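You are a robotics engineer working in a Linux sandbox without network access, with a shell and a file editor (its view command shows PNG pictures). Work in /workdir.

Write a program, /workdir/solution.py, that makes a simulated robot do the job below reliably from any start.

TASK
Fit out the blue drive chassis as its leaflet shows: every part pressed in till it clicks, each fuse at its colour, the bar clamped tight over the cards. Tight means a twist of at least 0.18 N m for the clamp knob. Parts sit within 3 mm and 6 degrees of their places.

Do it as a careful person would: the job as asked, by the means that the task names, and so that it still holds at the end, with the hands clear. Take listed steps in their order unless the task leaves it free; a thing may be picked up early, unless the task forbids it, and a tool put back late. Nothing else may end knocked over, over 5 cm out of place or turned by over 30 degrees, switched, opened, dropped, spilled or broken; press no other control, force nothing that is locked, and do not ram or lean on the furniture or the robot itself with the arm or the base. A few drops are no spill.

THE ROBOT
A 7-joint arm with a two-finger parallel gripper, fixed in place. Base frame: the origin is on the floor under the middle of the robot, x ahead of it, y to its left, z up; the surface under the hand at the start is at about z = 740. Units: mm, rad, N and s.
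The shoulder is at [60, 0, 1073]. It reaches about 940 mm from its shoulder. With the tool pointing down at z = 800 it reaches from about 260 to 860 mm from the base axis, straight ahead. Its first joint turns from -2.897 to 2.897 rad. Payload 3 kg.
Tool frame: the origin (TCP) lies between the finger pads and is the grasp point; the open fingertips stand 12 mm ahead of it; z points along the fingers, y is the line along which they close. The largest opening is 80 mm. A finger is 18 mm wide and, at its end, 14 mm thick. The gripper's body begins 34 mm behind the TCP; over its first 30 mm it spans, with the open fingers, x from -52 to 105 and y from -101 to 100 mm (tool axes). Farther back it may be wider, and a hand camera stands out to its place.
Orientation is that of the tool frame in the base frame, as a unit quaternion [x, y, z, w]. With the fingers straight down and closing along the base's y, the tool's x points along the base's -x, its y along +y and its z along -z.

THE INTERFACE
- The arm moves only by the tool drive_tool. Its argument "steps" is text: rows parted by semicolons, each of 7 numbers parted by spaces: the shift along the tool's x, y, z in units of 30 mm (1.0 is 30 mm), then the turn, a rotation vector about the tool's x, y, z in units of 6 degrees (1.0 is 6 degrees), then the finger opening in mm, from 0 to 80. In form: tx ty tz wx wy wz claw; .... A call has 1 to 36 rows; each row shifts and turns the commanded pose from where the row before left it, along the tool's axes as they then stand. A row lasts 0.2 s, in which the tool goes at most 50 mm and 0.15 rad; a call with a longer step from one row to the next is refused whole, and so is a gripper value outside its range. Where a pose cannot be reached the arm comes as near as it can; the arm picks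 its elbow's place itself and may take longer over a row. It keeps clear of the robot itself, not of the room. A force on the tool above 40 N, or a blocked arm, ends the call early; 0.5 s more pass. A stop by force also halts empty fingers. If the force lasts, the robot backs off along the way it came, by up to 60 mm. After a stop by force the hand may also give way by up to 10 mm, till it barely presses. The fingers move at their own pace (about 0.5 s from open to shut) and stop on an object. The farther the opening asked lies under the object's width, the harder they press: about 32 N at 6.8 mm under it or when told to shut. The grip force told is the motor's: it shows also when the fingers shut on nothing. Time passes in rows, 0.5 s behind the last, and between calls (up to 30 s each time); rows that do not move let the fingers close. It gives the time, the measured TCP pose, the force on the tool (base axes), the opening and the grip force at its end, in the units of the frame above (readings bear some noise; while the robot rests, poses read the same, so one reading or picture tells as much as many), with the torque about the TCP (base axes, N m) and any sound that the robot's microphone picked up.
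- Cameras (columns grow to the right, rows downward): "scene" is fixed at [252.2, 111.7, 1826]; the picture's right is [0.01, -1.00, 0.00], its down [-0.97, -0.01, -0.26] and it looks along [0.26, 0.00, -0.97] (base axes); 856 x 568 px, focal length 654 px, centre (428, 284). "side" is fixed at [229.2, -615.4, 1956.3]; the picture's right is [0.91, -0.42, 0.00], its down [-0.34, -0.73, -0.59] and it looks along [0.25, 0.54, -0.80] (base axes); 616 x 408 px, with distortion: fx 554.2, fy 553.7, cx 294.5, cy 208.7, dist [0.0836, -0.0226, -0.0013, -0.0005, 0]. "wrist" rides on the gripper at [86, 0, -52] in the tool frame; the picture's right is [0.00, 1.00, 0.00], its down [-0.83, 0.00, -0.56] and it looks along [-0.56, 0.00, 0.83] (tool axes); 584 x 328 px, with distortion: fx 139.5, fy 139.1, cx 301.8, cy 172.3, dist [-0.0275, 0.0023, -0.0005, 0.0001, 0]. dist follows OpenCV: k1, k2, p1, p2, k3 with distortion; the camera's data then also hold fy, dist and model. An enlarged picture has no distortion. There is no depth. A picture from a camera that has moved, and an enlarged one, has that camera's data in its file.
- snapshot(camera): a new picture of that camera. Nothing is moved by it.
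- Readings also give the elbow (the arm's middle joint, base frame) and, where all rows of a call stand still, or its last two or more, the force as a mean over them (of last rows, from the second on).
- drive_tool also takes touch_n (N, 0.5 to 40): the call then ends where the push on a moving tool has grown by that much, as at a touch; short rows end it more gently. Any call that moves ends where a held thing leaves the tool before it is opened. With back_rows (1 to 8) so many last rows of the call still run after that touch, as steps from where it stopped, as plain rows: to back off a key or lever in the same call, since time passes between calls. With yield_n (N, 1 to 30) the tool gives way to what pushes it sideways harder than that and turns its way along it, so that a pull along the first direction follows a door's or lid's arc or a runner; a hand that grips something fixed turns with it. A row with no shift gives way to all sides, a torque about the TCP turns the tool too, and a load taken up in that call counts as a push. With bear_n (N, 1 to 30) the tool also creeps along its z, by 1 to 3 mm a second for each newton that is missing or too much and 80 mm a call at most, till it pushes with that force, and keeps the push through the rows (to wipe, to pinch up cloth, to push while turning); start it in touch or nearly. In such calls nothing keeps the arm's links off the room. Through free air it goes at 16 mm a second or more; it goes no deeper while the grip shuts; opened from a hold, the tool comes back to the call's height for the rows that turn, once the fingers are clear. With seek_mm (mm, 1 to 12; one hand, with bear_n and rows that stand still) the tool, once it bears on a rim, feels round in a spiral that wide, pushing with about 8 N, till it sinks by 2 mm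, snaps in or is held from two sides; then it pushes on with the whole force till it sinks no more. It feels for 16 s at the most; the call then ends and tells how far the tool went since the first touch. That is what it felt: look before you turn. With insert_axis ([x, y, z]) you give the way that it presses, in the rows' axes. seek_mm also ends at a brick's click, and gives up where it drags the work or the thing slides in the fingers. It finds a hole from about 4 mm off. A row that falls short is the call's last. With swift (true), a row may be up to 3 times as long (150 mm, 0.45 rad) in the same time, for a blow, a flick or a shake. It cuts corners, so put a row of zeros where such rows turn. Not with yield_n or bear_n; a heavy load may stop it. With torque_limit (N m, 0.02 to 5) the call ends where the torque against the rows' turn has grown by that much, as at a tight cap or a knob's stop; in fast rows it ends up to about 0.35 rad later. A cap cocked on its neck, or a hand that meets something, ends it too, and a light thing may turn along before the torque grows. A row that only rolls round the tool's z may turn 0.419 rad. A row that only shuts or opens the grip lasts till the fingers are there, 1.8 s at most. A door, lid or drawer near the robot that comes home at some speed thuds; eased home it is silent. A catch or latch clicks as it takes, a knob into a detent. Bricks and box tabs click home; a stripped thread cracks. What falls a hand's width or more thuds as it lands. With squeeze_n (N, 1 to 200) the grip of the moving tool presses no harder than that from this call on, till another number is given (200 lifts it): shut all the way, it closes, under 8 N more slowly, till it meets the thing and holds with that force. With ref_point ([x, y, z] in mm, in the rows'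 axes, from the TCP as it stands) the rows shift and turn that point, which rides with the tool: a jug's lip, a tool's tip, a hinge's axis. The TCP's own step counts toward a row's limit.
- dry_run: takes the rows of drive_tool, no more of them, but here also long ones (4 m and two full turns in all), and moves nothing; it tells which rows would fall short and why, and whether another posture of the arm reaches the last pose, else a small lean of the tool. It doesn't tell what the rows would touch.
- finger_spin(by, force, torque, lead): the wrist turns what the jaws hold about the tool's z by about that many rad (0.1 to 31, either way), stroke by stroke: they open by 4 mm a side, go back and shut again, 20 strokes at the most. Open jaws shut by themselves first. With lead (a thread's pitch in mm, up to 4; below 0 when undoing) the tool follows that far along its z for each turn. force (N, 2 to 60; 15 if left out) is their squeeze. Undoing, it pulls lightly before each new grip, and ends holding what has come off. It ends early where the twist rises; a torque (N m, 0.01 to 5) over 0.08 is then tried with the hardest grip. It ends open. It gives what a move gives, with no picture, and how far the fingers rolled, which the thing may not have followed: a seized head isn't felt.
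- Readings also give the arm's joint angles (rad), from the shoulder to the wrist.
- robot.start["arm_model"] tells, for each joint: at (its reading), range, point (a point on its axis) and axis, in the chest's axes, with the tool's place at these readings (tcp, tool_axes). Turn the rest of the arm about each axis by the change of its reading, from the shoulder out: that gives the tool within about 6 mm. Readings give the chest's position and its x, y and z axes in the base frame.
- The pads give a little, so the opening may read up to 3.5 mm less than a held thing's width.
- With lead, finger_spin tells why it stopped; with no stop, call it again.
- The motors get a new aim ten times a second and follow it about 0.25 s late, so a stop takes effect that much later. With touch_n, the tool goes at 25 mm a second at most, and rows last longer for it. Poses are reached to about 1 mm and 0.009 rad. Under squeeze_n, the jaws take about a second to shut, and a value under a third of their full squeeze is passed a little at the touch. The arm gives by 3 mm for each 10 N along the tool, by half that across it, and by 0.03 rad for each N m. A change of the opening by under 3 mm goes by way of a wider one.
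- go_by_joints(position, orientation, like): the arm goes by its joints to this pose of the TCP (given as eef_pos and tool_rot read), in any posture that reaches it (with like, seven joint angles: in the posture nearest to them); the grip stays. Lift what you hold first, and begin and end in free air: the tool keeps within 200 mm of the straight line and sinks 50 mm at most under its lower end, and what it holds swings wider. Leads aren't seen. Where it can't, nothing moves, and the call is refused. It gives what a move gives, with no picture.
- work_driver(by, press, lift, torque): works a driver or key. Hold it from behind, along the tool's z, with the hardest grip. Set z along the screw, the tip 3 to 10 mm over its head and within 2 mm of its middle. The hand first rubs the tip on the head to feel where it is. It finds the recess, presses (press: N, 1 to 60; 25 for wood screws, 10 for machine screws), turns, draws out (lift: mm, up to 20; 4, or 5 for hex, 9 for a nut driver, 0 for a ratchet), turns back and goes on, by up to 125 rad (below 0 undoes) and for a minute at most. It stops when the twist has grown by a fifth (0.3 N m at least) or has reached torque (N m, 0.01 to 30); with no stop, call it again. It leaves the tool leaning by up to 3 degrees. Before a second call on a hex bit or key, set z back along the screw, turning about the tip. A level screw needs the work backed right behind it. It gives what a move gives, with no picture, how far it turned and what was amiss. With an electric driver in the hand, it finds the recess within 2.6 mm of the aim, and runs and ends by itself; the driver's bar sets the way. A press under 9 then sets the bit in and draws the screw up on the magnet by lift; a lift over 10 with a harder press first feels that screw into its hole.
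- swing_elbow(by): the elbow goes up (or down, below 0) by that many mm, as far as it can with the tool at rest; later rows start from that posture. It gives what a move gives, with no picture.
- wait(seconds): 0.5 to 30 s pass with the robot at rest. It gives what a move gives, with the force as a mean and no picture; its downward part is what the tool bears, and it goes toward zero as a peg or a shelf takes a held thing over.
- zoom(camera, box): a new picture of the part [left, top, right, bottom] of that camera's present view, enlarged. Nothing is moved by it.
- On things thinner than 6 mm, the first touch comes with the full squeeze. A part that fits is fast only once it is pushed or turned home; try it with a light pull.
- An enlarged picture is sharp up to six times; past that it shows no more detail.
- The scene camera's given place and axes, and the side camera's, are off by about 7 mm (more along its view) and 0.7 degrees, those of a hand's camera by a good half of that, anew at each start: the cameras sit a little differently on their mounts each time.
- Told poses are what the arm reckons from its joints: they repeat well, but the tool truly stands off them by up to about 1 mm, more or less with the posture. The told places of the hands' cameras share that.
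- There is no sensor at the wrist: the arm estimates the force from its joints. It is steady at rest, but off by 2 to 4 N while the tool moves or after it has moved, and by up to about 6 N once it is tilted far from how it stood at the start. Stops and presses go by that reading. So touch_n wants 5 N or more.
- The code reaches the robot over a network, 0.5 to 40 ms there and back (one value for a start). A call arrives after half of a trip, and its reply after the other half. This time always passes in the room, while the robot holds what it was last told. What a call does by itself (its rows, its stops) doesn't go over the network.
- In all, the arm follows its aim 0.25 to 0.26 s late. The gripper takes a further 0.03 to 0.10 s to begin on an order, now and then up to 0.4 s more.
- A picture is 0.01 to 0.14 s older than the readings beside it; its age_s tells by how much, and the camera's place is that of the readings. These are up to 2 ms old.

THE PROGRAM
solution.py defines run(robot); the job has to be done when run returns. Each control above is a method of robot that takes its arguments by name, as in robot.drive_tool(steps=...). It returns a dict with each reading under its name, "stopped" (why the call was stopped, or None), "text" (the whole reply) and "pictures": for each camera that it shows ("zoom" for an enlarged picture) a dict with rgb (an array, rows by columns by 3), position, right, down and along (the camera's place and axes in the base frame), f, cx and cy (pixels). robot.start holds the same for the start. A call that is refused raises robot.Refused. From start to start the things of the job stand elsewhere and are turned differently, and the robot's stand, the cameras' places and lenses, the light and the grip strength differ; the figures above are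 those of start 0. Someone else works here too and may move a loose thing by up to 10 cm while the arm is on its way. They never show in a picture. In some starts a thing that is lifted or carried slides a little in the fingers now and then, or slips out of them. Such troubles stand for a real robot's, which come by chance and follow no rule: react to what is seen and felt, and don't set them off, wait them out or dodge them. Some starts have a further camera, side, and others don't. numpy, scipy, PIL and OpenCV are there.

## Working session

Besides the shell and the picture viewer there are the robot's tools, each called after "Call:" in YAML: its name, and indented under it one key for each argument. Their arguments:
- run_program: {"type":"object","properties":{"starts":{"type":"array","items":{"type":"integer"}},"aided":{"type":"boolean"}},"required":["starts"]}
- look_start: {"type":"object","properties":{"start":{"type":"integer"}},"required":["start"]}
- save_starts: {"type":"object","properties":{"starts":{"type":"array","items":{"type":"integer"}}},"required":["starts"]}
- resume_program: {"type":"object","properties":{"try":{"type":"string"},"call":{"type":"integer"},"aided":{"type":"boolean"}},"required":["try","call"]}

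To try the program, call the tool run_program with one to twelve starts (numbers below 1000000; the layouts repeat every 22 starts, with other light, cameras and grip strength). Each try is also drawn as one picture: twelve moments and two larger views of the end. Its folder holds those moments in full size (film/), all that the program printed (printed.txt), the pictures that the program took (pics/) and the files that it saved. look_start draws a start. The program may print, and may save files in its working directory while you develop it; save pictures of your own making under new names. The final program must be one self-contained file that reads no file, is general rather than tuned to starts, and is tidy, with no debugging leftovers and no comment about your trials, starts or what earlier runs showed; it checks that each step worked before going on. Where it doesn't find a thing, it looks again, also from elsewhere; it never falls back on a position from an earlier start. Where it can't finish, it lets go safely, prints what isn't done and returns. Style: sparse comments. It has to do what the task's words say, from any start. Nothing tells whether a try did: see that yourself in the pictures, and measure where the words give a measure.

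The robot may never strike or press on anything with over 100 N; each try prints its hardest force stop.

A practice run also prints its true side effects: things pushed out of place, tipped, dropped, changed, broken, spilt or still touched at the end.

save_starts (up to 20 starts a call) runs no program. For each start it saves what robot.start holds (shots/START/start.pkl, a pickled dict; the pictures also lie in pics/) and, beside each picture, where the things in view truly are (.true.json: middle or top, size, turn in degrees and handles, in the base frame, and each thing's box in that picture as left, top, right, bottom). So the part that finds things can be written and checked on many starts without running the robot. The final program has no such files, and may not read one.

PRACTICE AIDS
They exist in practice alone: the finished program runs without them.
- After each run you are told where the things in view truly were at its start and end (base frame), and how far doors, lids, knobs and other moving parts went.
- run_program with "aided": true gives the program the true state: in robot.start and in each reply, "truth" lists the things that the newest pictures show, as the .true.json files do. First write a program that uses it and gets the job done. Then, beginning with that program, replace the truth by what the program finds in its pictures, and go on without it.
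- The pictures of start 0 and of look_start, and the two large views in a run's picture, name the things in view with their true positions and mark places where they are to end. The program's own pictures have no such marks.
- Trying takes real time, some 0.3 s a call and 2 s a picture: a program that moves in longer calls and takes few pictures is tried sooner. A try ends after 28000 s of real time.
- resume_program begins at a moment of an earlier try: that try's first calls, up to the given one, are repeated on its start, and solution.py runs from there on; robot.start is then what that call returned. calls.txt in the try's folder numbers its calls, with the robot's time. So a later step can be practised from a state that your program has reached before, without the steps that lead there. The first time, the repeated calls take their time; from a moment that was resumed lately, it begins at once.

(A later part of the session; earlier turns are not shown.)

View /workdir/pics/a.png

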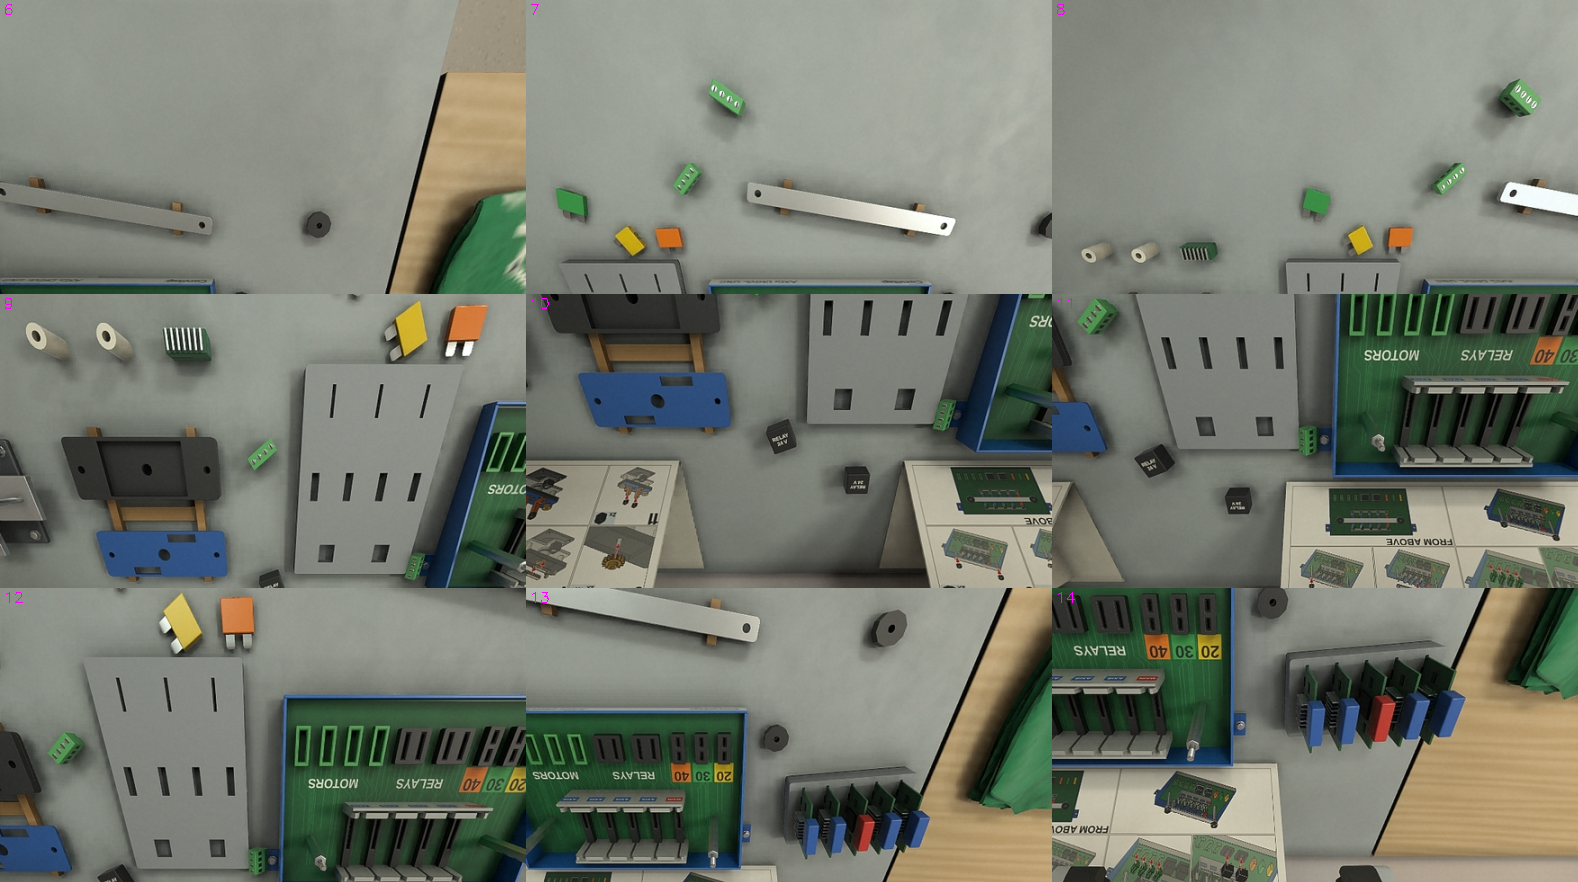

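Call:
run_program:
  starts: [0,1,2,3,4,5,6,7,8,9]
  aided: true

```text
start 0: the program ran to its end; ended at 105 s after 100 calls; force stops 0; side effects: none; picture: runs/012_start0/film.png
truly, at the start (base frame, mm): retaining bar middle [558.0, 133.0, 756.0], turned -96.0 degrees; main card middle [719.0, 391.0, 788.0], turned -114.0 degrees; axis card middle [743.0, 443.0, 788.0], turned -114.0 degrees; axis card middle [694.0, 333.0, 788.0], turned -114.0 degrees; axis card middle [730.0, 416.0, 788.0], turned -114.0 degrees; axis card middle [706.0, 361.0, 788.0], turned -114.0 degrees; yellow fuse middle [610.0, -140.0, 763.0], turned -90.0 degrees; green fuse middle [674.0, -254.0, 744.0], turned 109.0 degrees; orange fuse middle [610.0, -94.0, 763.0], turned -90.0 degrees; relay middle [439.0, 80.0, 758.0], turned 102.0 degrees; relay middle [826.0, -104.0, 754.0], turned 121.0 degrees; terminal block middle [845.0, -181.0, 754.0], turned 106.0 degrees; terminal block middle [502.0, 16.0, 754.0], turned 109.0 degrees; terminal block middle [485.0, -82.0, 754.0], turned 175.0 degrees; terminal block middle [527.0, -48.0, 754.0], turned 180.0 degrees; clamp knob middle [533.0, 450.0, 748.0], turned -83.0 degrees
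truly, at the end (base frame, mm): retaining bar middle [558.0, 133.0, 756.0], turned -96.0 degrees; main card middle [719.0, 391.0, 788.0], turned -114.0 degrees; axis card middle [743.0, 443.0, 788.0], turned -114.0 degrees; axis card middle [694.0, 333.0, 788.0], turned -114.0 degrees; axis card middle [730.0, 416.0, 788.0], turned -114.0 degrees; axis card middle [706.0, 361.0, 788.0], turned -114.0 degrees; yellow fuse middle [610.0, -140.0, 763.0], turned -90.0 degrees; green fuse middle [674.0, -254.0, 744.0], turned 109.0 degrees; orange fuse middle [610.0, -94.0, 763.0], turned -90.0 degrees; relay middle [439.0, 80.0, 758.0], turned 102.0 degrees; relay middle [826.0, -104.0, 754.0], turned 121.0 degrees; terminal block middle [845.0, -181.0, 754.0], turned 106.0 degrees; terminal block middle [502.0, 16.0, 754.0], turned 109.0 degrees; terminal block middle [485.0, -82.0, 754.0], turned 175.0 degrees; terminal block middle [527.0, -48.0, 754.0], turned 180.0 degrees; clamp knob middle [533.0, 450.0, 748.0], turned -83.0 degrees
t 94.81123471260071 5.581294657 29

start 1: the program ran to its end; ended at 106 s after 96 calls; force stops 0; side effects: none; picture: runs/012_start1/film.png
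truly, at the start (base frame, mm): retaining bar middle [596.0, -185.0, 756.0], turned -132.0 degrees; main card middle [845.0, -144.0, 788.0], turned -113.0 degrees; axis card middle [868.0, -92.0, 788.0], turned -113.0 degrees; axis card middle [820.0, -202.0, 788.0], turned -113.0 degrees; axis card middle [856.0, -119.0, 788.0], turned -113.0 degrees; axis card middle [832.0, -174.0, 788.0], turned -113.0 degrees; yellow fuse middle [518.0, -435.0, 746.0], turned 44.0 degrees; green fuse middle [393.0, -500.0, 763.0], turned -139.0 degrees; orange fuse middle [479.0, -212.0, 744.0], turned 129.0 degrees; relay middle [380.0, -340.0, 758.0], turned 122.0 degrees; relay middle [347.0, -448.0, 758.0], turned 54.0 degrees; terminal block middle [438.0, -289.0, 754.0], turned 56.0 degrees; terminal block middle [493.0, -138.0, 754.0], turned 44.0 degrees; terminal block middle [307.0, -355.0, 754.0], turned -59.0 degrees; terminal block middle [291.0, -516.0, 754.0], turned -110.0 degrees; clamp knob middle [735.0, -85.0, 748.0], turned -1.0 degrees
truly, at the end (base frame, mm): retaining bar middle [596.0, -185.0, 756.0], turned -132.0 degrees; main card middle [845.0, -144.0, 788.0], turned -113.0 degrees; axis card middle [868.0, -92.0, 788.0], turned -113.0 degrees; axis card middle [820.0, -202.0, 788.0], turned -113.0 degrees; axis card middle [856.0, -119.0, 788.0], turned -113.0 degrees; axis card middle [832.0, -174.0, 788.0], turned -113.0 degrees; yellow fuse middle [518.0, -435.0, 746.0], turned 44.0 degrees; green fuse middle [393.0, -500.0, 763.0], turned -139.0 degrees; orange fuse middle [479.0, -212.0, 744.0], turned 129.0 degrees; relay middle [380.0, -340.0, 758.0], turned 122.0 degrees; relay middle [347.0, -448.0, 758.0], turned 54.0 degrees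; terminal block middle [438.0, -289.0, 754.0], turned 56.0 degrees; terminal block middle [493.0, -138.0, 754.0], turned 44.0 degrees; terminal block middle [307.0, -355.0, 754.0], turned -59.0 degrees; terminal block middle [291.0, -516.0, 754.0], turned -110.0 degrees; clamp knob middle [735.0, -85.0, 748.0], turned -1.0 degrees
t 97.90832877159119 5.21948335 30

start 2: the program ran to its end; ended at 109 s after 91 calls; force stops 0; side effects: none; picture: runs/012_start2/film.png
truly, at the start (base frame, mm): retaining bar middle [541.0, 241.0, 756.0], turned -74.0 degrees; main card middle [673.0, 552.0, 788.0], turned -102.0 degrees; axis card middle [685.0, 608.0, 788.0], turned -102.0 degrees; axis card middle [660.0, 490.0, 788.0], turned -102.0 degrees; axis card middle [679.0, 578.0, 788.0], turned -102.0 degrees; axis card middle [666.0, 520.0, 788.0], turned -102.0 degrees; yellow fuse middle [610.0, 10.0, 763.0], turned -90.0 degrees; green fuse middle [517.0, -86.0, 744.0], turned 7.0 degrees; orange fuse middle [610.0, 56.0, 763.0], turned -90.0 degrees; relay middle [726.0, -106.0, 758.0], turned 61.0 degrees; relay middle [930.0, -45.0, 758.0], turned 110.0 degrees; terminal block middle [484.0, -29.0, 754.0], turned 108.0 degrees; terminal block middle [819.0, 26.0, 754.0], turned -46.0 degrees; terminal block middle [677.0, 105.0, 754.0], turned 34.0 degrees; terminal block middle [940.0, 13.0, 754.0], turned -79.0 degrees; clamp knob middle [437.0, 452.0, 748.0], turned 118.0 degrees
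truly, at the end (base frame, mm): retaining bar middle [541.0, 241.0, 756.0], turned -74.0 degrees; main card middle [673.0, 552.0, 788.0], turned -102.0 degrees; axis card middle [685.0, 608.0, 788.0], turned -102.0 degrees; axis card middle [660.0, 490.0, 788.0], turned -102.0 degrees; axis card middle [679.0, 578.0, 788.0], turned -102.0 degrees; axis card middle [666.0, 520.0, 788.0], turned -102.0 degrees; yellow fuse middle [610.0, 10.0, 763.0], turned -90.0 degrees; green fuse middle [517.0, -86.0, 744.0], turned 7.0 degrees; orange fuse middle [610.0, 56.0, 763.0], turned -90.0 degrees; relay middle [726.0, -106.0, 758.0], turned 61.0 degrees; relay middle [930.0, -45.0, 758.0], turned 110.0 degrees; terminal block middle [484.0, -29.0, 754.0], turned 108.0 degrees; terminal block middle [819.0, 26.0, 754.0], turned -46.0 degrees; terminal block middle [677.0, 105.0, 754.0], turned 34.0 degrees; terminal block middle [940.0, 13.0, 754.0], turned -79.0 degrees; clamp knob middle [437.0, 452.0, 748.0], turned 118.0 degrees
t 95.24784922599792 5.532002893 27

start 3: the program ran to its end; ended at 107 s after 88 calls; force stops 0; side effects: none; picture: runs/012_start3/film.png
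truly, at the start (base frame, mm): retaining bar middle [567.0, 56.0, 756.0], turned -91.0 degrees; main card middle [646.0, 331.0, 788.0], turned -78.0 degrees; axis card middle [634.0, 387.0, 788.0], turned -78.0 degrees; axis card middle [659.0, 269.0, 788.0], turned -78.0 degrees; axis card middle [640.0, 357.0, 788.0], turned -78.0 degrees; axis card middle [653.0, 299.0, 788.0], turned -78.0 degrees; yellow fuse middle [610.0, -190.0, 763.0], turned -90.0 degrees; green fuse middle [632.0, -294.0, 744.0], turned 103.0 degrees; orange fuse middle [648.0, -94.0, 744.0], turned 171.0 degrees; relay middle [842.0, -320.0, 758.0], turned 115.0 degrees; relay middle [722.0, -319.0, 758.0], turned -12.0 degrees; terminal block middle [500.0, 128.0, 754.0], turned -121.0 degrees; terminal block middle [479.0, 26.0, 754.0], turned 175.0 degrees; terminal block middle [824.0, -177.0, 754.0], turned -178.0 degrees; terminal block middle [437.0, 44.0, 754.0], turned 91.0 degrees; clamp knob middle [841.0, 385.0, 748.0], turned -13.0 degrees
truly, at the end (base frame, mm): retaining bar middle [567.0, 56.0, 756.0], turned -91.0 degrees; main card middle [646.0, 331.0, 788.0], turned -78.0 degrees; axis card middle [634.0, 387.0, 788.0], turned -78.0 degrees; axis card middle [659.0, 269.0, 788.0], turned -78.0 degrees; axis card middle [640.0, 357.0, 788.0], turned -78.0 degrees; axis card middle [653.0, 299.0, 788.0], turned -78.0 degrees; yellow fuse middle [610.0, -190.0, 763.0], turned -90.0 degrees; green fuse middle [632.0, -294.0, 744.0], turned 103.0 degrees; orange fuse middle [648.0, -94.0, 744.0], turned 171.0 degrees; relay middle [842.0, -320.0, 758.0], turned 115.0 degrees; relay middle [722.0, -319.0, 758.0], turned -12.0 degrees; terminal block middle [500.0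, 128.0, 754.0], turned -121.0 degrees; terminal block middle [479.0, 26.0, 754.0], turned 175.0 degrees; terminal block middle [824.0, -177.0, 754.0], turned -178.0 degrees; terminal block middle [437.0, 44.0, 754.0], turned 91.0 degrees; clamp knob middle [841.0, 385.0, 748.0], turned -13.0 degrees
t 97.64324116706848 5.808578545 27

start 4: the program ran to its end; ended at 100 s after 94 calls; force stops 0; side effects: none; picture: runs/012_start4/film.png
truly, at the start (base frame, mm): retaining bar middle [537.0, 170.0, 756.0], turned -94.0 degrees; main card middle [732.0, 389.0, 788.0], turned -119.0 degrees; axis card middle [760.0, 440.0, 788.0], turned -119.0 degrees; axis card middle [702.0, 335.0, 788.0], turned -119.0 degrees; axis card middle [745.0, 413.0, 788.0], turned -119.0 degrees; axis card middle [716.0, 361.0, 788.0], turned -119.0 degrees; yellow fuse middle [610.0, -140.0, 763.0], turned -90.0 degrees; green fuse middle [610.0, -186.0, 763.0], turned -90.0 degrees; orange fuse middle [550.0, -35.0, 744.0], turned 151.0 degrees; relay middle [587.0, -264.0, 758.0], turned 16.0 degrees; relay middle [486.0, -191.0, 758.0], turned -116.0 degrees; terminal block middle [768.0, -249.0, 754.0], turned 137.0 degrees; terminal block middle [742.0, -45.0, 755.0], turned 108.0 degrees; terminal block middle [646.0, -44.0, 754.0], turned -1.0 degrees; terminal block middle [449.0, 67.0, 754.0], turned -54.0 degrees; clamp knob middle [604.0, 442.0, 748.0], turned 80.0 degrees
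truly, at the end (base frame, mm): retaining bar middle [537.0, 170.0, 756.0], turned -94.0 degrees; main card middle [732.0, 389.0, 788.0], turned -119.0 degrees; axis card middle [760.0, 440.0, 788.0], turned -119.0 degrees; axis card middle [702.0, 335.0, 788.0], turned -119.0 degrees; axis card middle [745.0, 413.0, 788.0], turned -119.0 degrees; axis card middle [716.0, 361.0, 788.0], turned -119.0 degrees; yellow fuse middle [610.0, -140.0, 763.0], turned -90.0 degrees; green fuse middle [610.0, -186.0, 763.0], turned -90.0 degrees; orange fuse middle [550.0, -35.0, 744.0], turned 151.0 degrees; relay middle [587.0, -264.0, 758.0], turned 16.0 degrees; relay middle [486.0, -191.0, 758.0], turned -116.0 degrees; terminal block middle [768.0, -249.0, 754.0], turned 137.0 degrees; terminal block middle [742.0, -45.0, 755.0], turned 108.0 degrees; terminal block middle [646.0, -44.0, 754.0], turned -1.0 degrees; terminal block middle [449.0, 67.0, 754.0], turned -54.0 degrees; clamp knob middle [604.0, 442.0, 748.0], turned 80.0 degrees
t 89.47955703735352 5.177925478 28

start 5: the program ran to its end; ended at 114 s after 97 calls; force stops 0; side effects: none; picture: runs/012_start5/film.png
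truly, at the start (base frame, mm): retaining bar middle [563.0, 292.0, 756.0], turned -90.0 degrees; main card middle [633.0, 550.0, 788.0], turned -120.0 degrees; axis card middle [661.0, 600.0, 788.0], turned -120.0 degrees; axis card middle [601.0, 496.0, 788.0], turned -120.0 degrees; axis card middle [646.0, 574.0, 788.0], turned -120.0 degrees; axis card middle [616.0, 522.0, 788.0], turned -120.0 degrees; yellow fuse middle [610.0, 10.0, 763.0], turned -90.0 degrees; green fuse middle [481.0, 96.0, 744.0], turned -134.0 degrees; orange fuse middle [643.0, 103.0, 744.0], turned 10.0 degrees; relay middle [861.0, -95.0, 758.0], turned 117.0 degrees; relay middle [751.0, -89.0, 758.0], turned 124.0 degrees; terminal block middle [469.0, 176.0, 754.0], turned 110.0 degrees; terminal block middle [844.0, 20.0, 754.0], turned -122.0 degrees; terminal block middle [424.0, 33.0, 754.0], turned 158.0 degrees; terminal block middle [472.0, 17.0, 754.0], turned -174.0 degrees; clamp knob middle [466.0, 381.0, 748.0], turned -134.0 degrees
truly, at the end (base frame, mm): retaining bar middle [563.0, 292.0, 756.0], turned -90.0 degrees; main card middle [633.0, 550.0, 788.0], turned -120.0 degrees; axis card middle [661.0, 600.0, 788.0], turned -120.0 degrees; axis card middle [601.0, 496.0, 788.0], turned -120.0 degrees; axis card middle [646.0, 574.0, 788.0], turned -120.0 degrees; axis card middle [616.0, 522.0, 788.0], turned -120.0 degrees; yellow fuse middle [610.0, 10.0, 763.0], turned -90.0 degrees; green fuse middle [481.0, 96.0, 744.0], turned -134.0 degrees; orange fuse middle [643.0, 103.0, 744.0], turned 10.0 degrees; relay middle [861.0, -95.0, 758.0], turned 117.0 degrees; relay middle [751.0, -89.0, 758.0], turned 124.0 degrees; terminal block middle [469.0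, 176.0, 754.0], turned 110.0 degrees; terminal block middle [844.0, 20.0, 754.0], turned -122.0 degrees; terminal block middle [424.0, 33.0, 754.0], turned 158.0 degrees; terminal block middle [472.0, 17.0, 754.0], turned -174.0 degrees; clamp knob middle [466.0, 381.0, 748.0], turned -134.0 degrees
t 102.52119660377502 5.787425667 29

start 6: the program ran to its end; ended at 119 s after 100 calls; force stops 0; side effects: none; picture: runs/012_start6/film.png
truly, at the start (base frame, mm): retaining bar middle [571.0, 86.0, 756.0], turned -91.0 degrees; main card middle [576.0, 326.0, 788.0], turned -68.0 degrees; axis card middle [554.0, 379.0, 788.0], turned -68.0 degrees; axis card middle [599.0, 268.0, 788.0], turned -68.0 degrees; axis card middle [565.0, 351.0, 788.0], turned -68.0 degrees; axis card middle [588.0, 296.0, 788.0], turned -68.0 degrees; yellow fuse middle [619.0, -197.0, 763.0], turned -94.0 degrees; green fuse middle [682.0, -315.0, 744.0], turned -5.0 degrees; orange fuse middle [622.0, -151.0, 763.0], turned -94.0 degrees; relay middle [877.0, -183.0, 758.0], turned -169.0 degrees; relay middle [482.0, -20.0, 758.0], turned -161.0 degrees; terminal block middle [849.0, -242.0, 754.0], turned -168.0 degrees; terminal block middle [508.0, -183.0, 754.0], turned -7.0 degrees; terminal block middle [434.0, -41.0, 754.0], turned 161.0 degrees; terminal block middle [575.0, -86.0, 754.0], turned -89.0 degrees; clamp knob middle [815.0, 366.0, 748.0], turned 98.0 degrees
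truly, at the end (base frame, mm): retaining bar middle [571.0, 86.0, 756.0], turned -91.0 degrees; main card middle [576.0, 326.0, 788.0], turned -68.0 degrees; axis card middle [554.0, 379.0, 788.0], turned -68.0 degrees; axis card middle [599.0, 268.0, 788.0], turned -68.0 degrees; axis card middle [565.0, 351.0, 788.0], turned -68.0 degrees; axis card middle [588.0, 296.0, 788.0], turned -68.0 degrees; yellow fuse middle [619.0, -197.0, 763.0], turned -94.0 degrees; green fuse middle [682.0, -315.0, 744.0], turned -5.0 degrees; orange fuse middle [622.0, -151.0, 763.0], turned -94.0 degrees; relay middle [877.0, -183.0, 758.0], turned -169.0 degrees; relay middle [482.0, -20.0, 758.0], turned -161.0 degrees; terminal block middle [849.0, -242.0, 754.0], turned -168.0 degrees; terminal block middle [508.0, -183.0, 754.0], turned -7.0 degrees; terminal block middle [434.0, -41.0, 754.0], turned 161.0 degrees; terminal block middle [575.0, -86.0, 754.0], turned -89.0 degrees; clamp knob middle [815.0, 366.0, 748.0], turned 98.0 degrees
t 101.42318320274353 6.230257181 29

start 7: the program ran to its end; ended at 104 s after 98 calls; force stops 0; side effects: none; picture: runs/012_start7/film.png
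truly, at the start (base frame, mm): retaining bar middle [556.0, 42.0, 756.0], turned -95.0 degrees; main card middle [616.0, 337.0, 788.0], turned -87.0 degrees; axis card middle [613.0, 394.0, 788.0], turned -87.0 degrees; axis card middle [619.0, 274.0, 788.0], turned -87.0 degrees; axis card middle [615.0, 364.0, 788.0], turned -87.0 degrees; axis card middle [618.0, 304.0, 788.0], turned -87.0 degrees; yellow fuse middle [610.0, -190.0, 763.0], turned -90.0 degrees; green fuse middle [640.0, -236.0, 764.0], turned -98.0 degrees; orange fuse middle [641.0, -99.0, 744.0], turned 31.0 degrees; relay middle [843.0, -237.0, 758.0], turned 164.0 degrees; relay middle [580.0, -306.0, 758.0], turned 31.0 degrees; terminal block middle [455.0, 32.0, 754.0], turned -88.0 degrees; terminal block middle [537.0, -119.0, 754.0], turned 145.0 degrees; terminal block middle [495.0, -139.0, 754.0], turned 149.0 degrees; terminal block middle [465.0, -27.0, 754.0], turned 177.0 degrees; clamp knob middle [783.0, 307.0, 748.0], turned 73.0 degrees
truly, at the end (base frame, mm): retaining bar middle [556.0, 42.0, 756.0], turned -95.0 degrees; main card middle [616.0, 337.0, 788.0], turned -87.0 degrees; axis card middle [613.0, 394.0, 788.0], turned -87.0 degrees; axis card middle [619.0, 274.0, 788.0], turned -87.0 degrees; axis card middle [615.0, 364.0, 788.0], turned -87.0 degrees; axis card middle [618.0, 304.0, 788.0], turned -87.0 degrees; yellow fuse middle [610.0, -190.0, 763.0], turned -90.0 degrees; green fuse middle [640.0, -236.0, 764.0], turned -98.0 degrees; orange fuse middle [641.0, -99.0, 744.0], turned 31.0 degrees; relay middle [843.0, -237.0, 758.0], turned 164.0 degrees; relay middle [580.0, -306.0, 758.0], turned 31.0 degrees; terminal block middle [455.0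, 32.0, 754.0], turned -88.0 degrees; terminal block middle [537.0, -119.0, 754.0], turned 145.0 degrees; terminal block middle [495.0, -139.0, 754.0], turned 149.0 degrees; terminal block middle [465.0, -27.0, 754.0], turned 177.0 degrees; clamp knob middle [783.0, 307.0, 748.0], turned 73.0 degrees
t 96.84920287132263 5.484460146 29

start 8: the program ran to its end; ended at 121 s after 101 calls; force stops 0; side effects: none; picture: runs/012_start8/film.png
truly, at the start (base frame, mm): retaining bar middle [557.0, -230.0, 756.0], turned -137.0 degrees; main card middle [726.0, -48.0, 788.0], turned -169.0 degrees; axis card middle [782.0, -37.0, 788.0], turned -169.0 degrees; axis card middle [665.0, -60.0, 788.0], turned -169.0 degrees; axis card middle [753.0, -43.0, 788.0], turned -169.0 degrees; axis card middle [694.0, -54.0, 788.0], turned -169.0 degrees; yellow fuse middle [417.0, -462.0, 763.0], turned -134.0 degrees; green fuse middle [335.0, -556.0, 744.0], turned -153.0 degrees; orange fuse middle [449.0, -429.0, 763.0], turned -134.0 degrees; relay middle [438.0, -170.0, 758.0], turned -160.0 degrees; relay middle [467.0, -712.0, 758.0], turned -115.0 degrees; terminal block middle [450.0, -662.0, 754.0], turned 116.0 degrees; terminal block middle [572.0, -638.0, 754.0], turned 72.0 degrees; terminal block middle [309.0, -398.0, 754.0], turned 13.0 degrees; terminal block middle [348.0, -303.0, 754.0], turned -77.0 degrees; clamp knob middle [771.0, -190.0, 748.0], turned -62.0 degrees
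truly, at the end (base frame, mm): retaining bar middle [557.0, -230.0, 756.0], turned -137.0 degrees; main card middle [726.0, -48.0, 788.0], turned -169.0 degrees; axis card middle [782.0, -37.0, 788.0], turned -169.0 degrees; axis card middle [665.0, -60.0, 788.0], turned -169.0 degrees; axis card middle [753.0, -43.0, 788.0], turned -169.0 degrees; axis card middle [694.0, -54.0, 788.0], turned -169.0 degrees; yellow fuse middle [417.0, -462.0, 763.0], turned -134.0 degrees; green fuse middle [335.0, -556.0, 744.0], turned -153.0 degrees; orange fuse middle [449.0, -429.0, 763.0], turned -134.0 degrees; relay middle [438.0, -170.0, 758.0], turned -160.0 degrees; relay middle [467.0, -712.0, 758.0], turned -115.0 degrees; terminal block middle [450.0, -662.0, 754.0], turned 116.0 degrees; terminal block middle [572.0, -638.0, 754.0], turned 72.0 degrees; terminal block middle [309.0, -398.0, 754.0], turned 13.0 degrees; terminal block middle [348.0, -303.0, 754.0], turned -77.0 degrees; clamp knob middle [771.0, -190.0, 748.0], turned -62.0 degrees
t 102.53222155570984 5.775338884 31

start 9: the program ran to its end; ended at 110 s after 89 calls; force stops 0; side effects: none; picture: runs/012_start9/film.png
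truly, at the start (base frame, mm): retaining bar middle [246.0, 596.0, 756.0], turned -45.0 degrees; main card middle [125.0, 810.0, 788.0], turned -48.0 degrees; axis card middle [87.0, 852.0, 788.0], turned -48.0 degrees; axis card middle [167.0, 763.0, 788.0], turned -48.0 degrees; axis card middle [107.0, 830.0, 788.0], turned -48.0 degrees; axis card middle [147.0, 786.0, 788.0], turned -48.0 degrees; yellow fuse middle [495.0, 438.0, 763.0], turned -45.0 degrees; green fuse middle [471.0, 306.0, 744.0], turned -140.0 degrees; orange fuse middle [462.0, 471.0, 763.0], turned -45.0 degrees; relay middle [724.0, 595.0, 758.0], turned -67.0 degrees; relay middle [512.0, 592.0, 758.0], turned -122.0 degrees; terminal block middle [201.0, 491.0, 754.0], turned 161.0 degrees; terminal block middle [311.0, 594.0, 754.0], turned -142.0 degrees; terminal block middle [707.0, 532.0, 754.0], turned -2.0 degrees; terminal block middle [429.0, 511.0, 754.0], turned 43.0 degrees; clamp knob middle [59.0, 703.0, 748.0], turned -126.0 degrees
truly, at the end (base frame, mm): retaining bar middle [246.0, 596.0, 756.0], turned -45.0 degrees; main card middle [125.0, 810.0, 788.0], turned -48.0 degrees; axis card middle [87.0, 852.0, 788.0], turned -48.0 degrees; axis card middle [167.0, 763.0, 788.0], turned -48.0 degrees; axis card middle [107.0, 830.0, 788.0], turned -48.0 degrees; axis card middle [147.0, 786.0, 788.0], turned -48.0 degrees; yellow fuse middle [495.0, 438.0, 763.0], turned -45.0 degrees; green fuse middle [471.0, 306.0, 744.0], turned -140.0 degrees; orange fuse middle [462.0, 471.0, 763.0], turned -45.0 degrees; relay middle [724.0, 595.0, 758.0], turned -67.0 degrees; relay middle [512.0, 592.0, 758.0], turned -122.0 degrees; terminal block middle [201.0,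 491.0, 754.0], turned 161.0 degrees; terminal block middle [311.0, 594.0, 754.0], turned -142.0 degrees; terminal block middle [707.0, 532.0, 754.0], turned -2.0 degrees; terminal block middle [429.0, 511.0, 754.0], turned 43.0 degrees; clamp knob middle [59.0, 703.0, 748.0], turned -126.0 degrees
t 97.29455280303955 5.806683671 27
```

Call:
run_program:
  starts: [10,11,13,14,15,16,17,18,19,21]
  aided: true

```text
start 10: the program ran to its end; ended at 90 s after 86 calls; force stops 0; side effects: none; picture: runs/013_start10/film.png
truly, at the start (base frame, mm): retaining bar middle [549.0, 186.0, 756.0], turned -83.0 degrees; main card middle [568.0, 416.0, 788.0], turned -76.0 degrees; axis card middle [554.0, 471.0, 788.0], turned -76.0 degrees; axis card middle [583.0, 355.0, 788.0], turned -76.0 degrees; axis card middle [561.0, 442.0, 788.0], turned -76.0 degrees; axis card middle [576.0, 384.0, 788.0], turned -76.0 degrees; yellow fuse middle [598.0, -90.0, 763.0], turned -92.0 degrees; green fuse middle [596.0, -136.0, 763.0], turned -92.0 degrees; orange fuse middle [537.0, -38.0, 744.0], turned -31.0 degrees; relay middle [826.0, -169.0, 758.0], turned -127.0 degrees; relay middle [725.0, -213.0, 758.0], turned 177.0 degrees; terminal block middle [485.0, -190.0, 754.0], turned -69.0 degrees; terminal block middle [460.0, 74.0, 754.0], turned -88.0 degrees; terminal block middle [536.0, -95.0, 754.0], turned 19.0 degrees; terminal block middle [474.0, 29.0, 754.0], turned -68.0 degrees; clamp knob middle [686.0, 437.0, 748.0], turned 104.0 degrees
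truly, at the end (base frame, mm): retaining bar middle [549.0, 186.0, 756.0], turned -83.0 degrees; main card middle [568.0, 416.0, 788.0], turned -76.0 degrees; axis card middle [554.0, 471.0, 788.0], turned -76.0 degrees; axis card middle [583.0, 355.0, 788.0], turned -76.0 degrees; axis card middle [561.0, 442.0, 788.0], turned -76.0 degrees; axis card middle [576.0, 384.0, 788.0], turned -76.0 degrees; yellow fuse middle [598.0, -90.0, 763.0], turned -92.0 degrees; green fuse middle [596.0, -136.0, 763.0], turned -92.0 degrees; orange fuse middle [537.0, -38.0, 744.0], turned -31.0 degrees; relay middle [826.0, -169.0, 758.0], turned -127.0 degrees; relay middle [725.0, -213.0, 758.0], turned 177.0 degrees; terminal block middle [485.0, -190.0, 754.0], turned -69.0 degrees; terminal block middle [460.0, 74.0, 754.0], turned -88.0 degrees; terminal block middle [536.0, -95.0, 754.0], turned 19.0 degrees; terminal block middle [474.0, 29.0, 754.0], turned -68.0 degrees; clamp knob middle [686.0, 437.0, 748.0], turned 104.0 degrees
t 100.03145003318787 5.218081153 26

start 11: the program ran to its end; ended at 100 s after 93 calls; force stops 0; side effects: none; picture: runs/013_start11/film.png
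truly, at the start (base frame, mm): retaining bar middle [547.0, 210.0, 756.0], turned -96.0 degrees; main card middle [717.0, 439.0, 788.0], turned -73.0 degrees; axis card middle [701.0, 493.0, 788.0], turned -73.0 degrees; axis card middle [735.0, 378.0, 788.0], turned -73.0 degrees; axis card middle [709.0, 465.0, 788.0], turned -73.0 degrees; axis card middle [726.0, 407.0, 788.0], turned -73.0 degrees; yellow fuse middle [597.0, -89.0, 763.0], turned -91.0 degrees; green fuse middle [596.0, -135.0, 763.0], turned -91.0 degrees; orange fuse middle [595.0, 10.0, 744.0], turned -85.0 degrees; relay middle [903.0, -94.0, 758.0], turned 178.0 degrees; relay middle [497.0, -16.0, 758.0], turned -148.0 degrees; terminal block middle [837.0, -141.0, 754.0], turned 8.0 degrees; terminal block middle [627.0, -223.0, 754.0], turned 29.0 degrees; terminal block middle [491.0, 145.0, 754.0], turned -23.0 degrees; terminal block middle [528.0, -97.0, 754.0], turned -27.0 degrees; clamp knob middle [556.0, 400.0, 748.0], turned -178.0 degrees
truly, at the end (base frame, mm): retaining bar middle [547.0, 210.0, 756.0], turned -96.0 degrees; main card middle [717.0, 439.0, 788.0], turned -73.0 degrees; axis card middle [701.0, 493.0, 788.0], turned -73.0 degrees; axis card middle [735.0, 378.0, 788.0], turned -73.0 degrees; axis card middle [709.0, 465.0, 788.0], turned -73.0 degrees; axis card middle [726.0, 407.0, 788.0], turned -73.0 degrees; yellow fuse middle [597.0, -89.0, 763.0], turned -91.0 degrees; green fuse middle [596.0, -135.0, 763.0], turned -91.0 degrees; orange fuse middle [595.0, 10.0, 744.0], turned -85.0 degrees; relay middle [903.0, -94.0, 758.0], turned 178.0 degrees; relay middle [497.0, -16.0, 758.0], turned -148.0 degrees; terminal block middle [837.0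, -141.0, 754.0], turned 8.0 degrees; terminal block middle [627.0, -223.0, 754.0], turned 29.0 degrees; terminal block middle [491.0, 145.0, 754.0], turned -23.0 degrees; terminal block middle [528.0, -97.0, 754.0], turned -27.0 degrees; clamp knob middle [556.0, 400.0, 748.0], turned -178.0 degrees
t 110.51279664039612 5.394054341 28

start 13: the program ran to its end; ended at 81 s after 80 calls; force stops 0; side effects: none; picture: runs/013_start13/film.png
truly, at the start (base frame, mm): retaining bar middle [379.0, 462.0, 756.0], turned -50.0 degrees; main card middle [250.0, 756.0, 788.0], turned -64.0 degrees; axis card middle [225.0, 807.0, 788.0], turned -64.0 degrees; axis card middle [277.0, 699.0, 788.0], turned -64.0 degrees; axis card middle [238.0, 780.0, 788.0], turned -64.0 degrees; axis card middle [264.0, 726.0, 788.0], turned -64.0 degrees; yellow fuse middle [601.0, 332.0, 763.0], turned -45.0 degrees; green fuse middle [634.0, 300.0, 763.0], turned -45.0 degrees; orange fuse middle [569.0, 365.0, 763.0], turned -45.0 degrees; relay middle [372.0, 382.0, 758.0], turned 147.0 degrees; relay middle [656.0, 226.0, 758.0], turned 118.0 degrees; terminal block middle [790.0, 346.0, 754.0], turned -90.0 degrees; terminal block middle [519.0, 308.0, 754.0], turned 148.0 degrees; terminal block middle [489.0, 355.0, 754.0], turned 126.0 degrees; terminal block middle [800.0, 386.0, 746.0], turned -57.0 degrees; clamp knob middle [74.0, 619.0, 748.0], turned -62.0 degrees
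truly, at the end (base frame, mm): retaining bar middle [379.0, 462.0, 756.0], turned -50.0 degrees; main card middle [250.0, 756.0, 788.0], turned -64.0 degrees; axis card middle [225.0, 807.0, 788.0], turned -64.0 degrees; axis card middle [277.0, 699.0, 788.0], turned -64.0 degrees; axis card middle [238.0, 780.0, 788.0], turned -64.0 degrees; axis card middle [264.0, 726.0, 788.0], turned -64.0 degrees; yellow fuse middle [601.0, 332.0, 763.0], turned -45.0 degrees; green fuse middle [634.0, 300.0, 763.0], turned -45.0 degrees; orange fuse middle [569.0, 365.0, 763.0], turned -45.0 degrees; relay middle [372.0, 382.0, 758.0], turned 147.0 degrees; relay middle [656.0, 226.0, 758.0], turned 118.0 degrees; terminal block middle [790.0, 346.0, 754.0], turned -90.0 degrees; terminal block middle [519.0, 308.0, 754.0], turned 148.0 degrees; terminal block middle [489.0, 355.0, 754.0], turned 126.0 degrees; terminal block middle [800.0, 386.0, 746.0], turned -57.0 degrees; clamp knob middle [74.0, 619.0, 748.0], turned -62.0 degrees
t 94.65115070343018 4.992362289 23

start 14: the program ran to its end; ended at 101 s after 96 calls; force stops 0; side effects: none; picture: runs/013_start14/film.png
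truly, at the start (base frame, mm): retaining bar middle [540.0, 41.0, 756.0], turned -94.0 degrees; main card middle [677.0, 334.0, 788.0], turned -81.0 degrees; axis card middle [668.0, 390.0, 788.0], turned -81.0 degrees; axis card middle [686.0, 272.0, 788.0], turned -81.0 degrees; axis card middle [672.0, 361.0, 788.0], turned -81.0 degrees; axis card middle [682.0, 301.0, 788.0], turned -81.0 degrees; yellow fuse middle [610.0, -190.0, 763.0], turned -90.0 degrees; green fuse middle [523.0, -324.0, 744.0], turned 125.0 degrees; orange fuse middle [486.0, -95.0, 744.0], turned 127.0 degrees; relay middle [732.0, -98.0, 760.0], turned 90.0 degrees; relay middle [494.0, -192.0, 758.0], turned 107.0 degrees; terminal block middle [479.0, -71.0, 754.0], turned -101.0 degrees; terminal block middle [419.0, -203.0, 754.0], turned 108.0 degrees; terminal block middle [848.0, -187.0, 754.0], turned 8.0 degrees; terminal block middle [642.0, -90.0, 754.0], turned -70.0 degrees; clamp knob middle [493.0, 240.0, 748.0], turned -140.0 degrees
truly, at the end (base frame, mm): retaining bar middle [540.0, 41.0, 756.0], turned -94.0 degrees; main card middle [677.0, 334.0, 788.0], turned -81.0 degrees; axis card middle [668.0, 390.0, 788.0], turned -81.0 degrees; axis card middle [686.0, 272.0, 788.0], turned -81.0 degrees; axis card middle [672.0, 361.0, 788.0], turned -81.0 degrees; axis card middle [682.0, 301.0, 788.0], turned -81.0 degrees; yellow fuse middle [610.0, -190.0, 763.0], turned -90.0 degrees; green fuse middle [523.0, -324.0, 744.0], turned 125.0 degrees; orange fuse middle [486.0, -95.0, 744.0], turned 127.0 degrees; relay middle [732.0, -98.0, 760.0], turned 90.0 degrees; relay middle [494.0, -192.0, 758.0], turned 107.0 degrees; terminal block middle [479.0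, -71.0, 754.0], turned -101.0 degrees; terminal block middle [419.0, -203.0, 754.0], turned 108.0 degrees; terminal block middle [848.0, -187.0, 754.0], turned 8.0 degrees; terminal block middle [642.0, -90.0, 754.0], turned -70.0 degrees; clamp knob middle [493.0, 240.0, 748.0], turned -140.0 degrees
t 110.61816811561584 6.087402039 30

start 15: the program ran to its end; ended at 116 s after 100 calls; force stops 0; side effects: none; picture: runs/013_start15/film.png
truly, at the start (base frame, mm): retaining bar middle [472.0, -290.0, 756.0], turned -139.0 degrees; main card middle [733.0, -174.0, 788.0], turned -136.0 degrees; axis card middle [774.0, -134.0, 788.0], turned -136.0 degrees; axis card middle [688.0, -218.0, 788.0], turned -136.0 degrees; axis card middle [753.0, -155.0, 788.0], turned -136.0 degrees; axis card middle [710.0, -197.0, 788.0], turned -136.0 degrees; yellow fuse middle [332.0, -530.0, 763.0], turned -135.0 degrees; green fuse middle [204.0, -580.0, 744.0], turned -160.0 degrees; orange fuse middle [365.0, -498.0, 763.0], turned -135.0 degrees; relay middle [529.0, -605.0, 758.0], turned -72.0 degrees; relay middle [495.0, -756.0, 758.0], turned -76.0 degrees; terminal block middle [351.0, -389.0, 754.0], turned -94.0 degrees; terminal block middle [325.0, -348.0, 754.0], turned 87.0 degrees; terminal block middle [459.0, -520.0, 754.0], turned -16.0 degrees; terminal block middle [142.0, -499.0, 754.0], turned 174.0 degrees; clamp knob middle [564.0, -133.0, 748.0], turned 140.0 degrees
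truly, at the end (base frame, mm): retaining bar middle [472.0, -290.0, 756.0], turned -139.0 degrees; main card middle [733.0, -174.0, 788.0], turned -136.0 degrees; axis card middle [774.0, -134.0, 788.0], turned -136.0 degrees; axis card middle [688.0, -218.0, 788.0], turned -136.0 degrees; axis card middle [753.0, -155.0, 788.0], turned -136.0 degrees; axis card middle [710.0, -197.0, 788.0], turned -136.0 degrees; yellow fuse middle [332.0, -530.0, 763.0], turned -135.0 degrees; green fuse middle [204.0, -580.0, 744.0], turned -160.0 degrees; orange fuse middle [365.0, -498.0, 763.0], turned -135.0 degrees; relay middle [529.0, -605.0, 758.0], turned -72.0 degrees; relay middle [495.0, -756.0, 758.0], turned -76.0 degrees; terminal block middle [351.0, -389.0, 754.0], turned -94.0 degrees; terminal block middle [325.0, -348.0, 754.0], turned 87.0 degrees; terminal block middle [459.0, -520.0, 754.0], turned -16.0 degrees; terminal block middle [142.0, -499.0, 754.0], turned 174.0 degrees; clamp knob middle [564.0, -133.0, 748.0], turned 140.0 degrees
t 122.53223633766174 5.81905803 28

start 16: the program ran to its end; ended at 93 s after 89 calls; force stops 0; side effects: none; picture: runs/013_start16/film.png
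truly, at the start (base frame, mm): retaining bar middle [533.0, 119.0, 756.0], turned -91.0 degrees; main card middle [643.0, 385.0, 788.0], turned -81.0 degrees; axis card middle [633.0, 442.0, 788.0], turned -81.0 degrees; axis card middle [653.0, 323.0, 788.0], turned -81.0 degrees; axis card middle [638.0, 412.0, 788.0], turned -81.0 degrees; axis card middle [648.0, 353.0, 788.0], turned -81.0 degrees; yellow fuse middle [610.0, -140.0, 763.0], turned -90.0 degrees; green fuse middle [578.0, -265.0, 744.0], turned -95.0 degrees; orange fuse middle [610.0, -94.0, 763.0], turned -90.0 degrees; relay middle [522.0, -193.0, 758.0], turned -87.0 degrees; relay middle [823.0, -230.0, 754.0], turned -115.0 degrees; terminal block middle [472.0, 112.0, 754.0], turned 85.0 degrees; terminal block middle [496.0, -99.0, 754.0], turned -57.0 degrees; terminal block middle [795.0, -271.0, 746.0], turned -178.0 degrees; terminal block middle [483.0, -14.0, 754.0], turned 175.0 degrees; clamp knob middle [813.0, 399.0, 748.0], turned 15.0 degrees
truly, at the end (base frame, mm): retaining bar middle [533.0, 119.0, 756.0], turned -91.0 degrees; main card middle [643.0, 385.0, 788.0], turned -81.0 degrees; axis card middle [633.0, 442.0, 788.0], turned -81.0 degrees; axis card middle [653.0, 323.0, 788.0], turned -81.0 degrees; axis card middle [638.0, 412.0, 788.0], turned -81.0 degrees; axis card middle [648.0, 353.0, 788.0], turned -81.0 degrees; yellow fuse middle [610.0, -140.0, 763.0], turned -90.0 degrees; green fuse middle [578.0, -265.0, 744.0], turned -95.0 degrees; orange fuse middle [610.0, -94.0, 763.0], turned -90.0 degrees; relay middle [522.0, -193.0, 758.0], turned -87.0 degrees; relay middle [823.0, -230.0, 754.0], turned -115.0 degrees; terminal block middle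 [472.0, 112.0, 754.0], turned 85.0 degrees; terminal block middle [496.0, -99.0, 754.0], turned -57.0 degrees; terminal block middle [795.0, -271.0, 746.0], turned -178.0 degrees; terminal block middle [483.0, -14.0, 754.0], turned 175.0 degrees; clamp knob middle [813.0, 399.0, 748.0], turned 15.0 degrees
t 101.85917806625366 5.155106681 25

start 17: the program ran to its end; ended at 109 s after 101 calls; force stops 0; side effects: none; picture: runs/013_start17/film.png
truly, at the start (base frame, mm): retaining bar middle [564.0, 55.0, 756.0], turned -86.0 degrees; main card middle [623.0, 345.0, 788.0], turned -88.0 degrees; axis card middle [620.0, 403.0, 788.0], turned -88.0 degrees; axis card middle [625.0, 283.0, 788.0], turned -88.0 degrees; axis card middle [622.0, 373.0, 788.0], turned -88.0 degrees; axis card middle [624.0, 313.0, 788.0], turned -88.0 degrees; yellow fuse middle [610.0, -190.0, 763.0], turned -90.0 degrees; green fuse middle [553.0, -317.0, 744.0], turned -155.0 degrees; orange fuse middle [586.0, -145.0, 764.0], turned 90.0 degrees; relay middle [426.0, -217.0, 758.0], turned -103.0 degrees; relay middle [843.0, -228.0, 754.0], turned -94.0 degrees; terminal block middle [648.0, -95.0, 754.0], turned -56.0 degrees; terminal block middle [807.0, -92.0, 754.0], turned -163.0 degrees; terminal block middle [547.0, -217.0, 754.0], turned 124.0 degrees; terminal block middle [479.0, 67.0, 754.0], turned -136.0 degrees; clamp knob middle [747.0, 300.0, 748.0], turned 79.0 degrees
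truly, at the end (base frame, mm): retaining bar middle [564.0, 55.0, 756.0], turned -86.0 degrees; main card middle [623.0, 345.0, 788.0], turned -88.0 degrees; axis card middle [620.0, 403.0, 788.0], turned -88.0 degrees; axis card middle [625.0, 283.0, 788.0], turned -88.0 degrees; axis card middle [622.0, 373.0, 788.0], turned -88.0 degrees; axis card middle [624.0, 313.0, 788.0], turned -88.0 degrees; yellow fuse middle [610.0, -190.0, 763.0], turned -90.0 degrees; green fuse middle [553.0, -317.0, 744.0], turned -155.0 degrees; orange fuse middle [586.0, -145.0, 764.0], turned 90.0 degrees; relay middle [426.0, -217.0, 758.0], turned -103.0 degrees; relay middle [843.0, -228.0, 754.0], turned -94.0 degrees; terminal block middle [648.0, -95.0, 754.0], turned -56.0 degrees; terminal block middle [807.0, -92.0, 754.0], turned -163.0 degrees; terminal block middle [547.0, -217.0, 754.0], turned 124.0 degrees; terminal block middle [479.0, 67.0, 754.0], turned -136.0 degrees; clamp knob middle [747.0, 300.0, 748.0], turned 79.0 degrees
t 117.62312602996826 5.523656226 29

start 18: the program ran to its end; ended at 99 s after 90 calls; force stops 0; side effects: none; picture: runs/013_start18/film.png
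truly, at the start (base frame, mm): retaining bar middle [368.0, 490.0, 756.0], turned -45.0 degrees; main card middle [296.0, 770.0, 788.0], turned -41.0 degrees; axis card middle [253.0, 808.0, 788.0], turned -41.0 degrees; axis card middle [343.0, 729.0, 788.0], turned -41.0 degrees; axis card middle [276.0, 788.0, 788.0], turned -41.0 degrees; axis card middle [321.0, 749.0, 788.0], turned -41.0 degrees; yellow fuse middle [601.0, 332.0, 763.0], turned -45.0 degrees; green fuse middle [634.0, 300.0, 763.0], turned -45.0 degrees; orange fuse middle [569.0, 365.0, 763.0], turned -45.0 degrees; relay middle [516.0, 253.0, 758.0], turned -66.0 degrees; relay middle [362.0, 425.0, 758.0], turned -119.0 degrees; terminal block middle [684.0, 256.0, 746.0], turned 133.0 degrees; terminal block middle [763.0, 501.0, 754.0], turned 10.0 degrees; terminal block middle [501.0, 190.0, 754.0], turned 22.0 degrees; terminal block middle [606.0, 212.0, 754.0], turned -159.0 degrees; clamp knob middle [269.0, 449.0, 748.0], turned -160.0 degrees
truly, at the end (base frame, mm): retaining bar middle [368.0, 490.0, 756.0], turned -45.0 degrees; main card middle [296.0, 770.0, 788.0], turned -41.0 degrees; axis card middle [253.0, 808.0, 788.0], turned -41.0 degrees; axis card middle [343.0, 729.0, 788.0], turned -41.0 degrees; axis card middle [276.0, 788.0, 788.0], turned -41.0 degrees; axis card middle [321.0, 749.0, 788.0], turned -41.0 degrees; yellow fuse middle [601.0, 332.0, 763.0], turned -45.0 degrees; green fuse middle [634.0, 300.0, 763.0], turned -45.0 degrees; orange fuse middle [569.0, 365.0, 763.0], turned -45.0 degrees; relay middle [516.0, 253.0, 758.0], turned -66.0 degrees; relay middle [362.0, 425.0, 758.0], turned -119.0 degrees; terminal block middle [684.0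, 256.0, 746.0], turned 133.0 degrees; terminal block middle [763.0, 501.0, 754.0], turned 10.0 degrees; terminal block middle [501.0, 190.0, 754.0], turned 22.0 degrees; terminal block middle [606.0, 212.0, 754.0], turned -159.0 degrees; clamp knob middle [269.0, 449.0, 748.0], turned -160.0 degrees
t 107.94194030761719 5.592210203 24

start 19: the program ran to its end; ended at 96 s after 84 calls; force stops 0; side effects: none; picture: runs/013_start19/film.png
truly, at the start (base frame, mm): retaining bar middle [549.0, 302.0, 756.0], turned -91.0 degrees; main card middle [584.0, 538.0, 788.0], turned -90.0 degrees; axis card middle [584.0, 596.0, 788.0], turned -90.0 degrees; axis card middle [583.0, 476.0, 788.0], turned -90.0 degrees; axis card middle [584.0, 566.0, 788.0], turned -90.0 degrees; axis card middle [583.0, 506.0, 788.0], turned -90.0 degrees; yellow fuse middle [610.0, 10.0, 763.0], turned -90.0 degrees; green fuse middle [511.0, -115.0, 744.0], turned -11.0 degrees; orange fuse middle [629.0, 106.0, 744.0], turned 120.0 degrees; relay middle [874.0, -3.0, 758.0], turned 39.0 degrees; relay middle [425.0, 10.0, 758.0], turned -142.0 degrees; terminal block middle [532.0, -52.0, 754.0], turned -123.0 degrees; terminal block middle [666.0, -111.0, 754.0], turned 6.0 degrees; terminal block middle [451.0, 220.0, 754.0], turned -160.0 degrees; terminal block middle [475.0, 156.0, 754.0], turned 19.0 degrees; clamp knob middle [670.0, 494.0, 748.0], turned -35.0 degrees
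truly, at the end (base frame, mm): retaining bar middle [549.0, 302.0, 756.0], turned -91.0 degrees; main card middle [584.0, 538.0, 788.0], turned -90.0 degrees; axis card middle [584.0, 596.0, 788.0], turned -90.0 degrees; axis card middle [583.0, 476.0, 788.0], turned -90.0 degrees; axis card middle [584.0, 566.0, 788.0], turned -90.0 degrees; axis card middle [583.0, 506.0, 788.0], turned -90.0 degrees; yellow fuse middle [610.0, 10.0, 763.0], turned -90.0 degrees; green fuse middle [511.0, -115.0, 744.0], turned -11.0 degrees; orange fuse middle [629.0, 106.0, 744.0], turned 120.0 degrees; relay middle [874.0, -3.0, 758.0], turned 39.0 degrees; relay middle [425.0, 10.0, 758.0], turned -142.0 degrees; terminal block middle [532.0, -52.0, 754.0], turned -123.0 degrees; terminal block middle [666.0, -111.0, 754.0], turned 6.0 degrees; terminal block middle [451.0, 220.0, 754.0], turned -160.0 degrees; terminal block middle [475.0, 156.0, 754.0], turned 19.0 degrees; clamp knob middle [670.0, 494.0, 748.0], turned -35.0 degrees
t 104.16938662528992 5.494313173 26

start 21: the program ran to its end; ended at 115 s after 110 calls; force stops 0; side effects: none; picture: runs/013_start21/film.png
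truly, at the start (base frame, mm): retaining bar middle [568.0, 34.0, 756.0], turned -93.0 degrees; main card middle [704.0, 308.0, 788.0], turned -94.0 degrees; axis card middle [708.0, 365.0, 788.0], turned -94.0 degrees; axis card middle [699.0, 245.0, 788.0], turned -94.0 degrees; axis card middle [706.0, 335.0, 788.0], turned -94.0 degrees; axis card middle [701.0, 275.0, 788.0], turned -94.0 degrees; yellow fuse middle [610.0, -240.0, 763.0], turned -90.0 degrees; green fuse middle [597.0, -337.0, 744.0], turned 23.0 degrees; orange fuse middle [586.0, -137.0, 744.0], turned -114.0 degrees; relay middle [691.0, -363.0, 758.0], turned -61.0 degrees; relay middle [795.0, -150.0, 758.0], turned 32.0 degrees; terminal block middle [811.0, -369.0, 754.0], turned -126.0 degrees; terminal block middle [478.0, 19.0, 754.0], turned 60.0 degrees; terminal block middle [459.0, -244.0, 754.0], turned 159.0 degrees; terminal block middle [838.0, -240.0, 754.0], turned 20.0 degrees; clamp knob middle [485.0, 186.0, 748.0], turned -118.0 degrees
truly, at the end (base frame, mm): retaining bar middle [568.0, 34.0, 756.0], turned -93.0 degrees; main card middle [704.0, 308.0, 788.0], turned -94.0 degrees; axis card middle [708.0, 365.0, 788.0], turned -94.0 degrees; axis card middle [699.0, 245.0, 788.0], turned -94.0 degrees; axis card middle [706.0, 335.0, 788.0], turned -94.0 degrees; axis card middle [701.0, 275.0, 788.0], turned -94.0 degrees; yellow fuse middle [610.0, -240.0, 763.0], turned -90.0 degrees; green fuse middle [597.0, -337.0, 744.0], turned 23.0 degrees; orange fuse middle [586.0, -137.0, 744.0], turned -114.0 degrees; relay middle [691.0, -363.0, 758.0], turned -61.0 degrees; relay middle [795.0, -150.0, 758.0], turned 32.0 degrees; terminal block middle [811.0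, -369.0, 754.0], turned -126.0 degrees; terminal block middle [478.0, 19.0, 754.0], turned 60.0 degrees; terminal block middle [459.0, -244.0, 754.0], turned 159.0 degrees; terminal block middle [838.0, -240.0, 754.0], turned 20.0 degrees; clamp knob middle [485.0, 186.0, 748.0], turned -118.0 degrees
t 123.81693935394287 5.950498279 33
```

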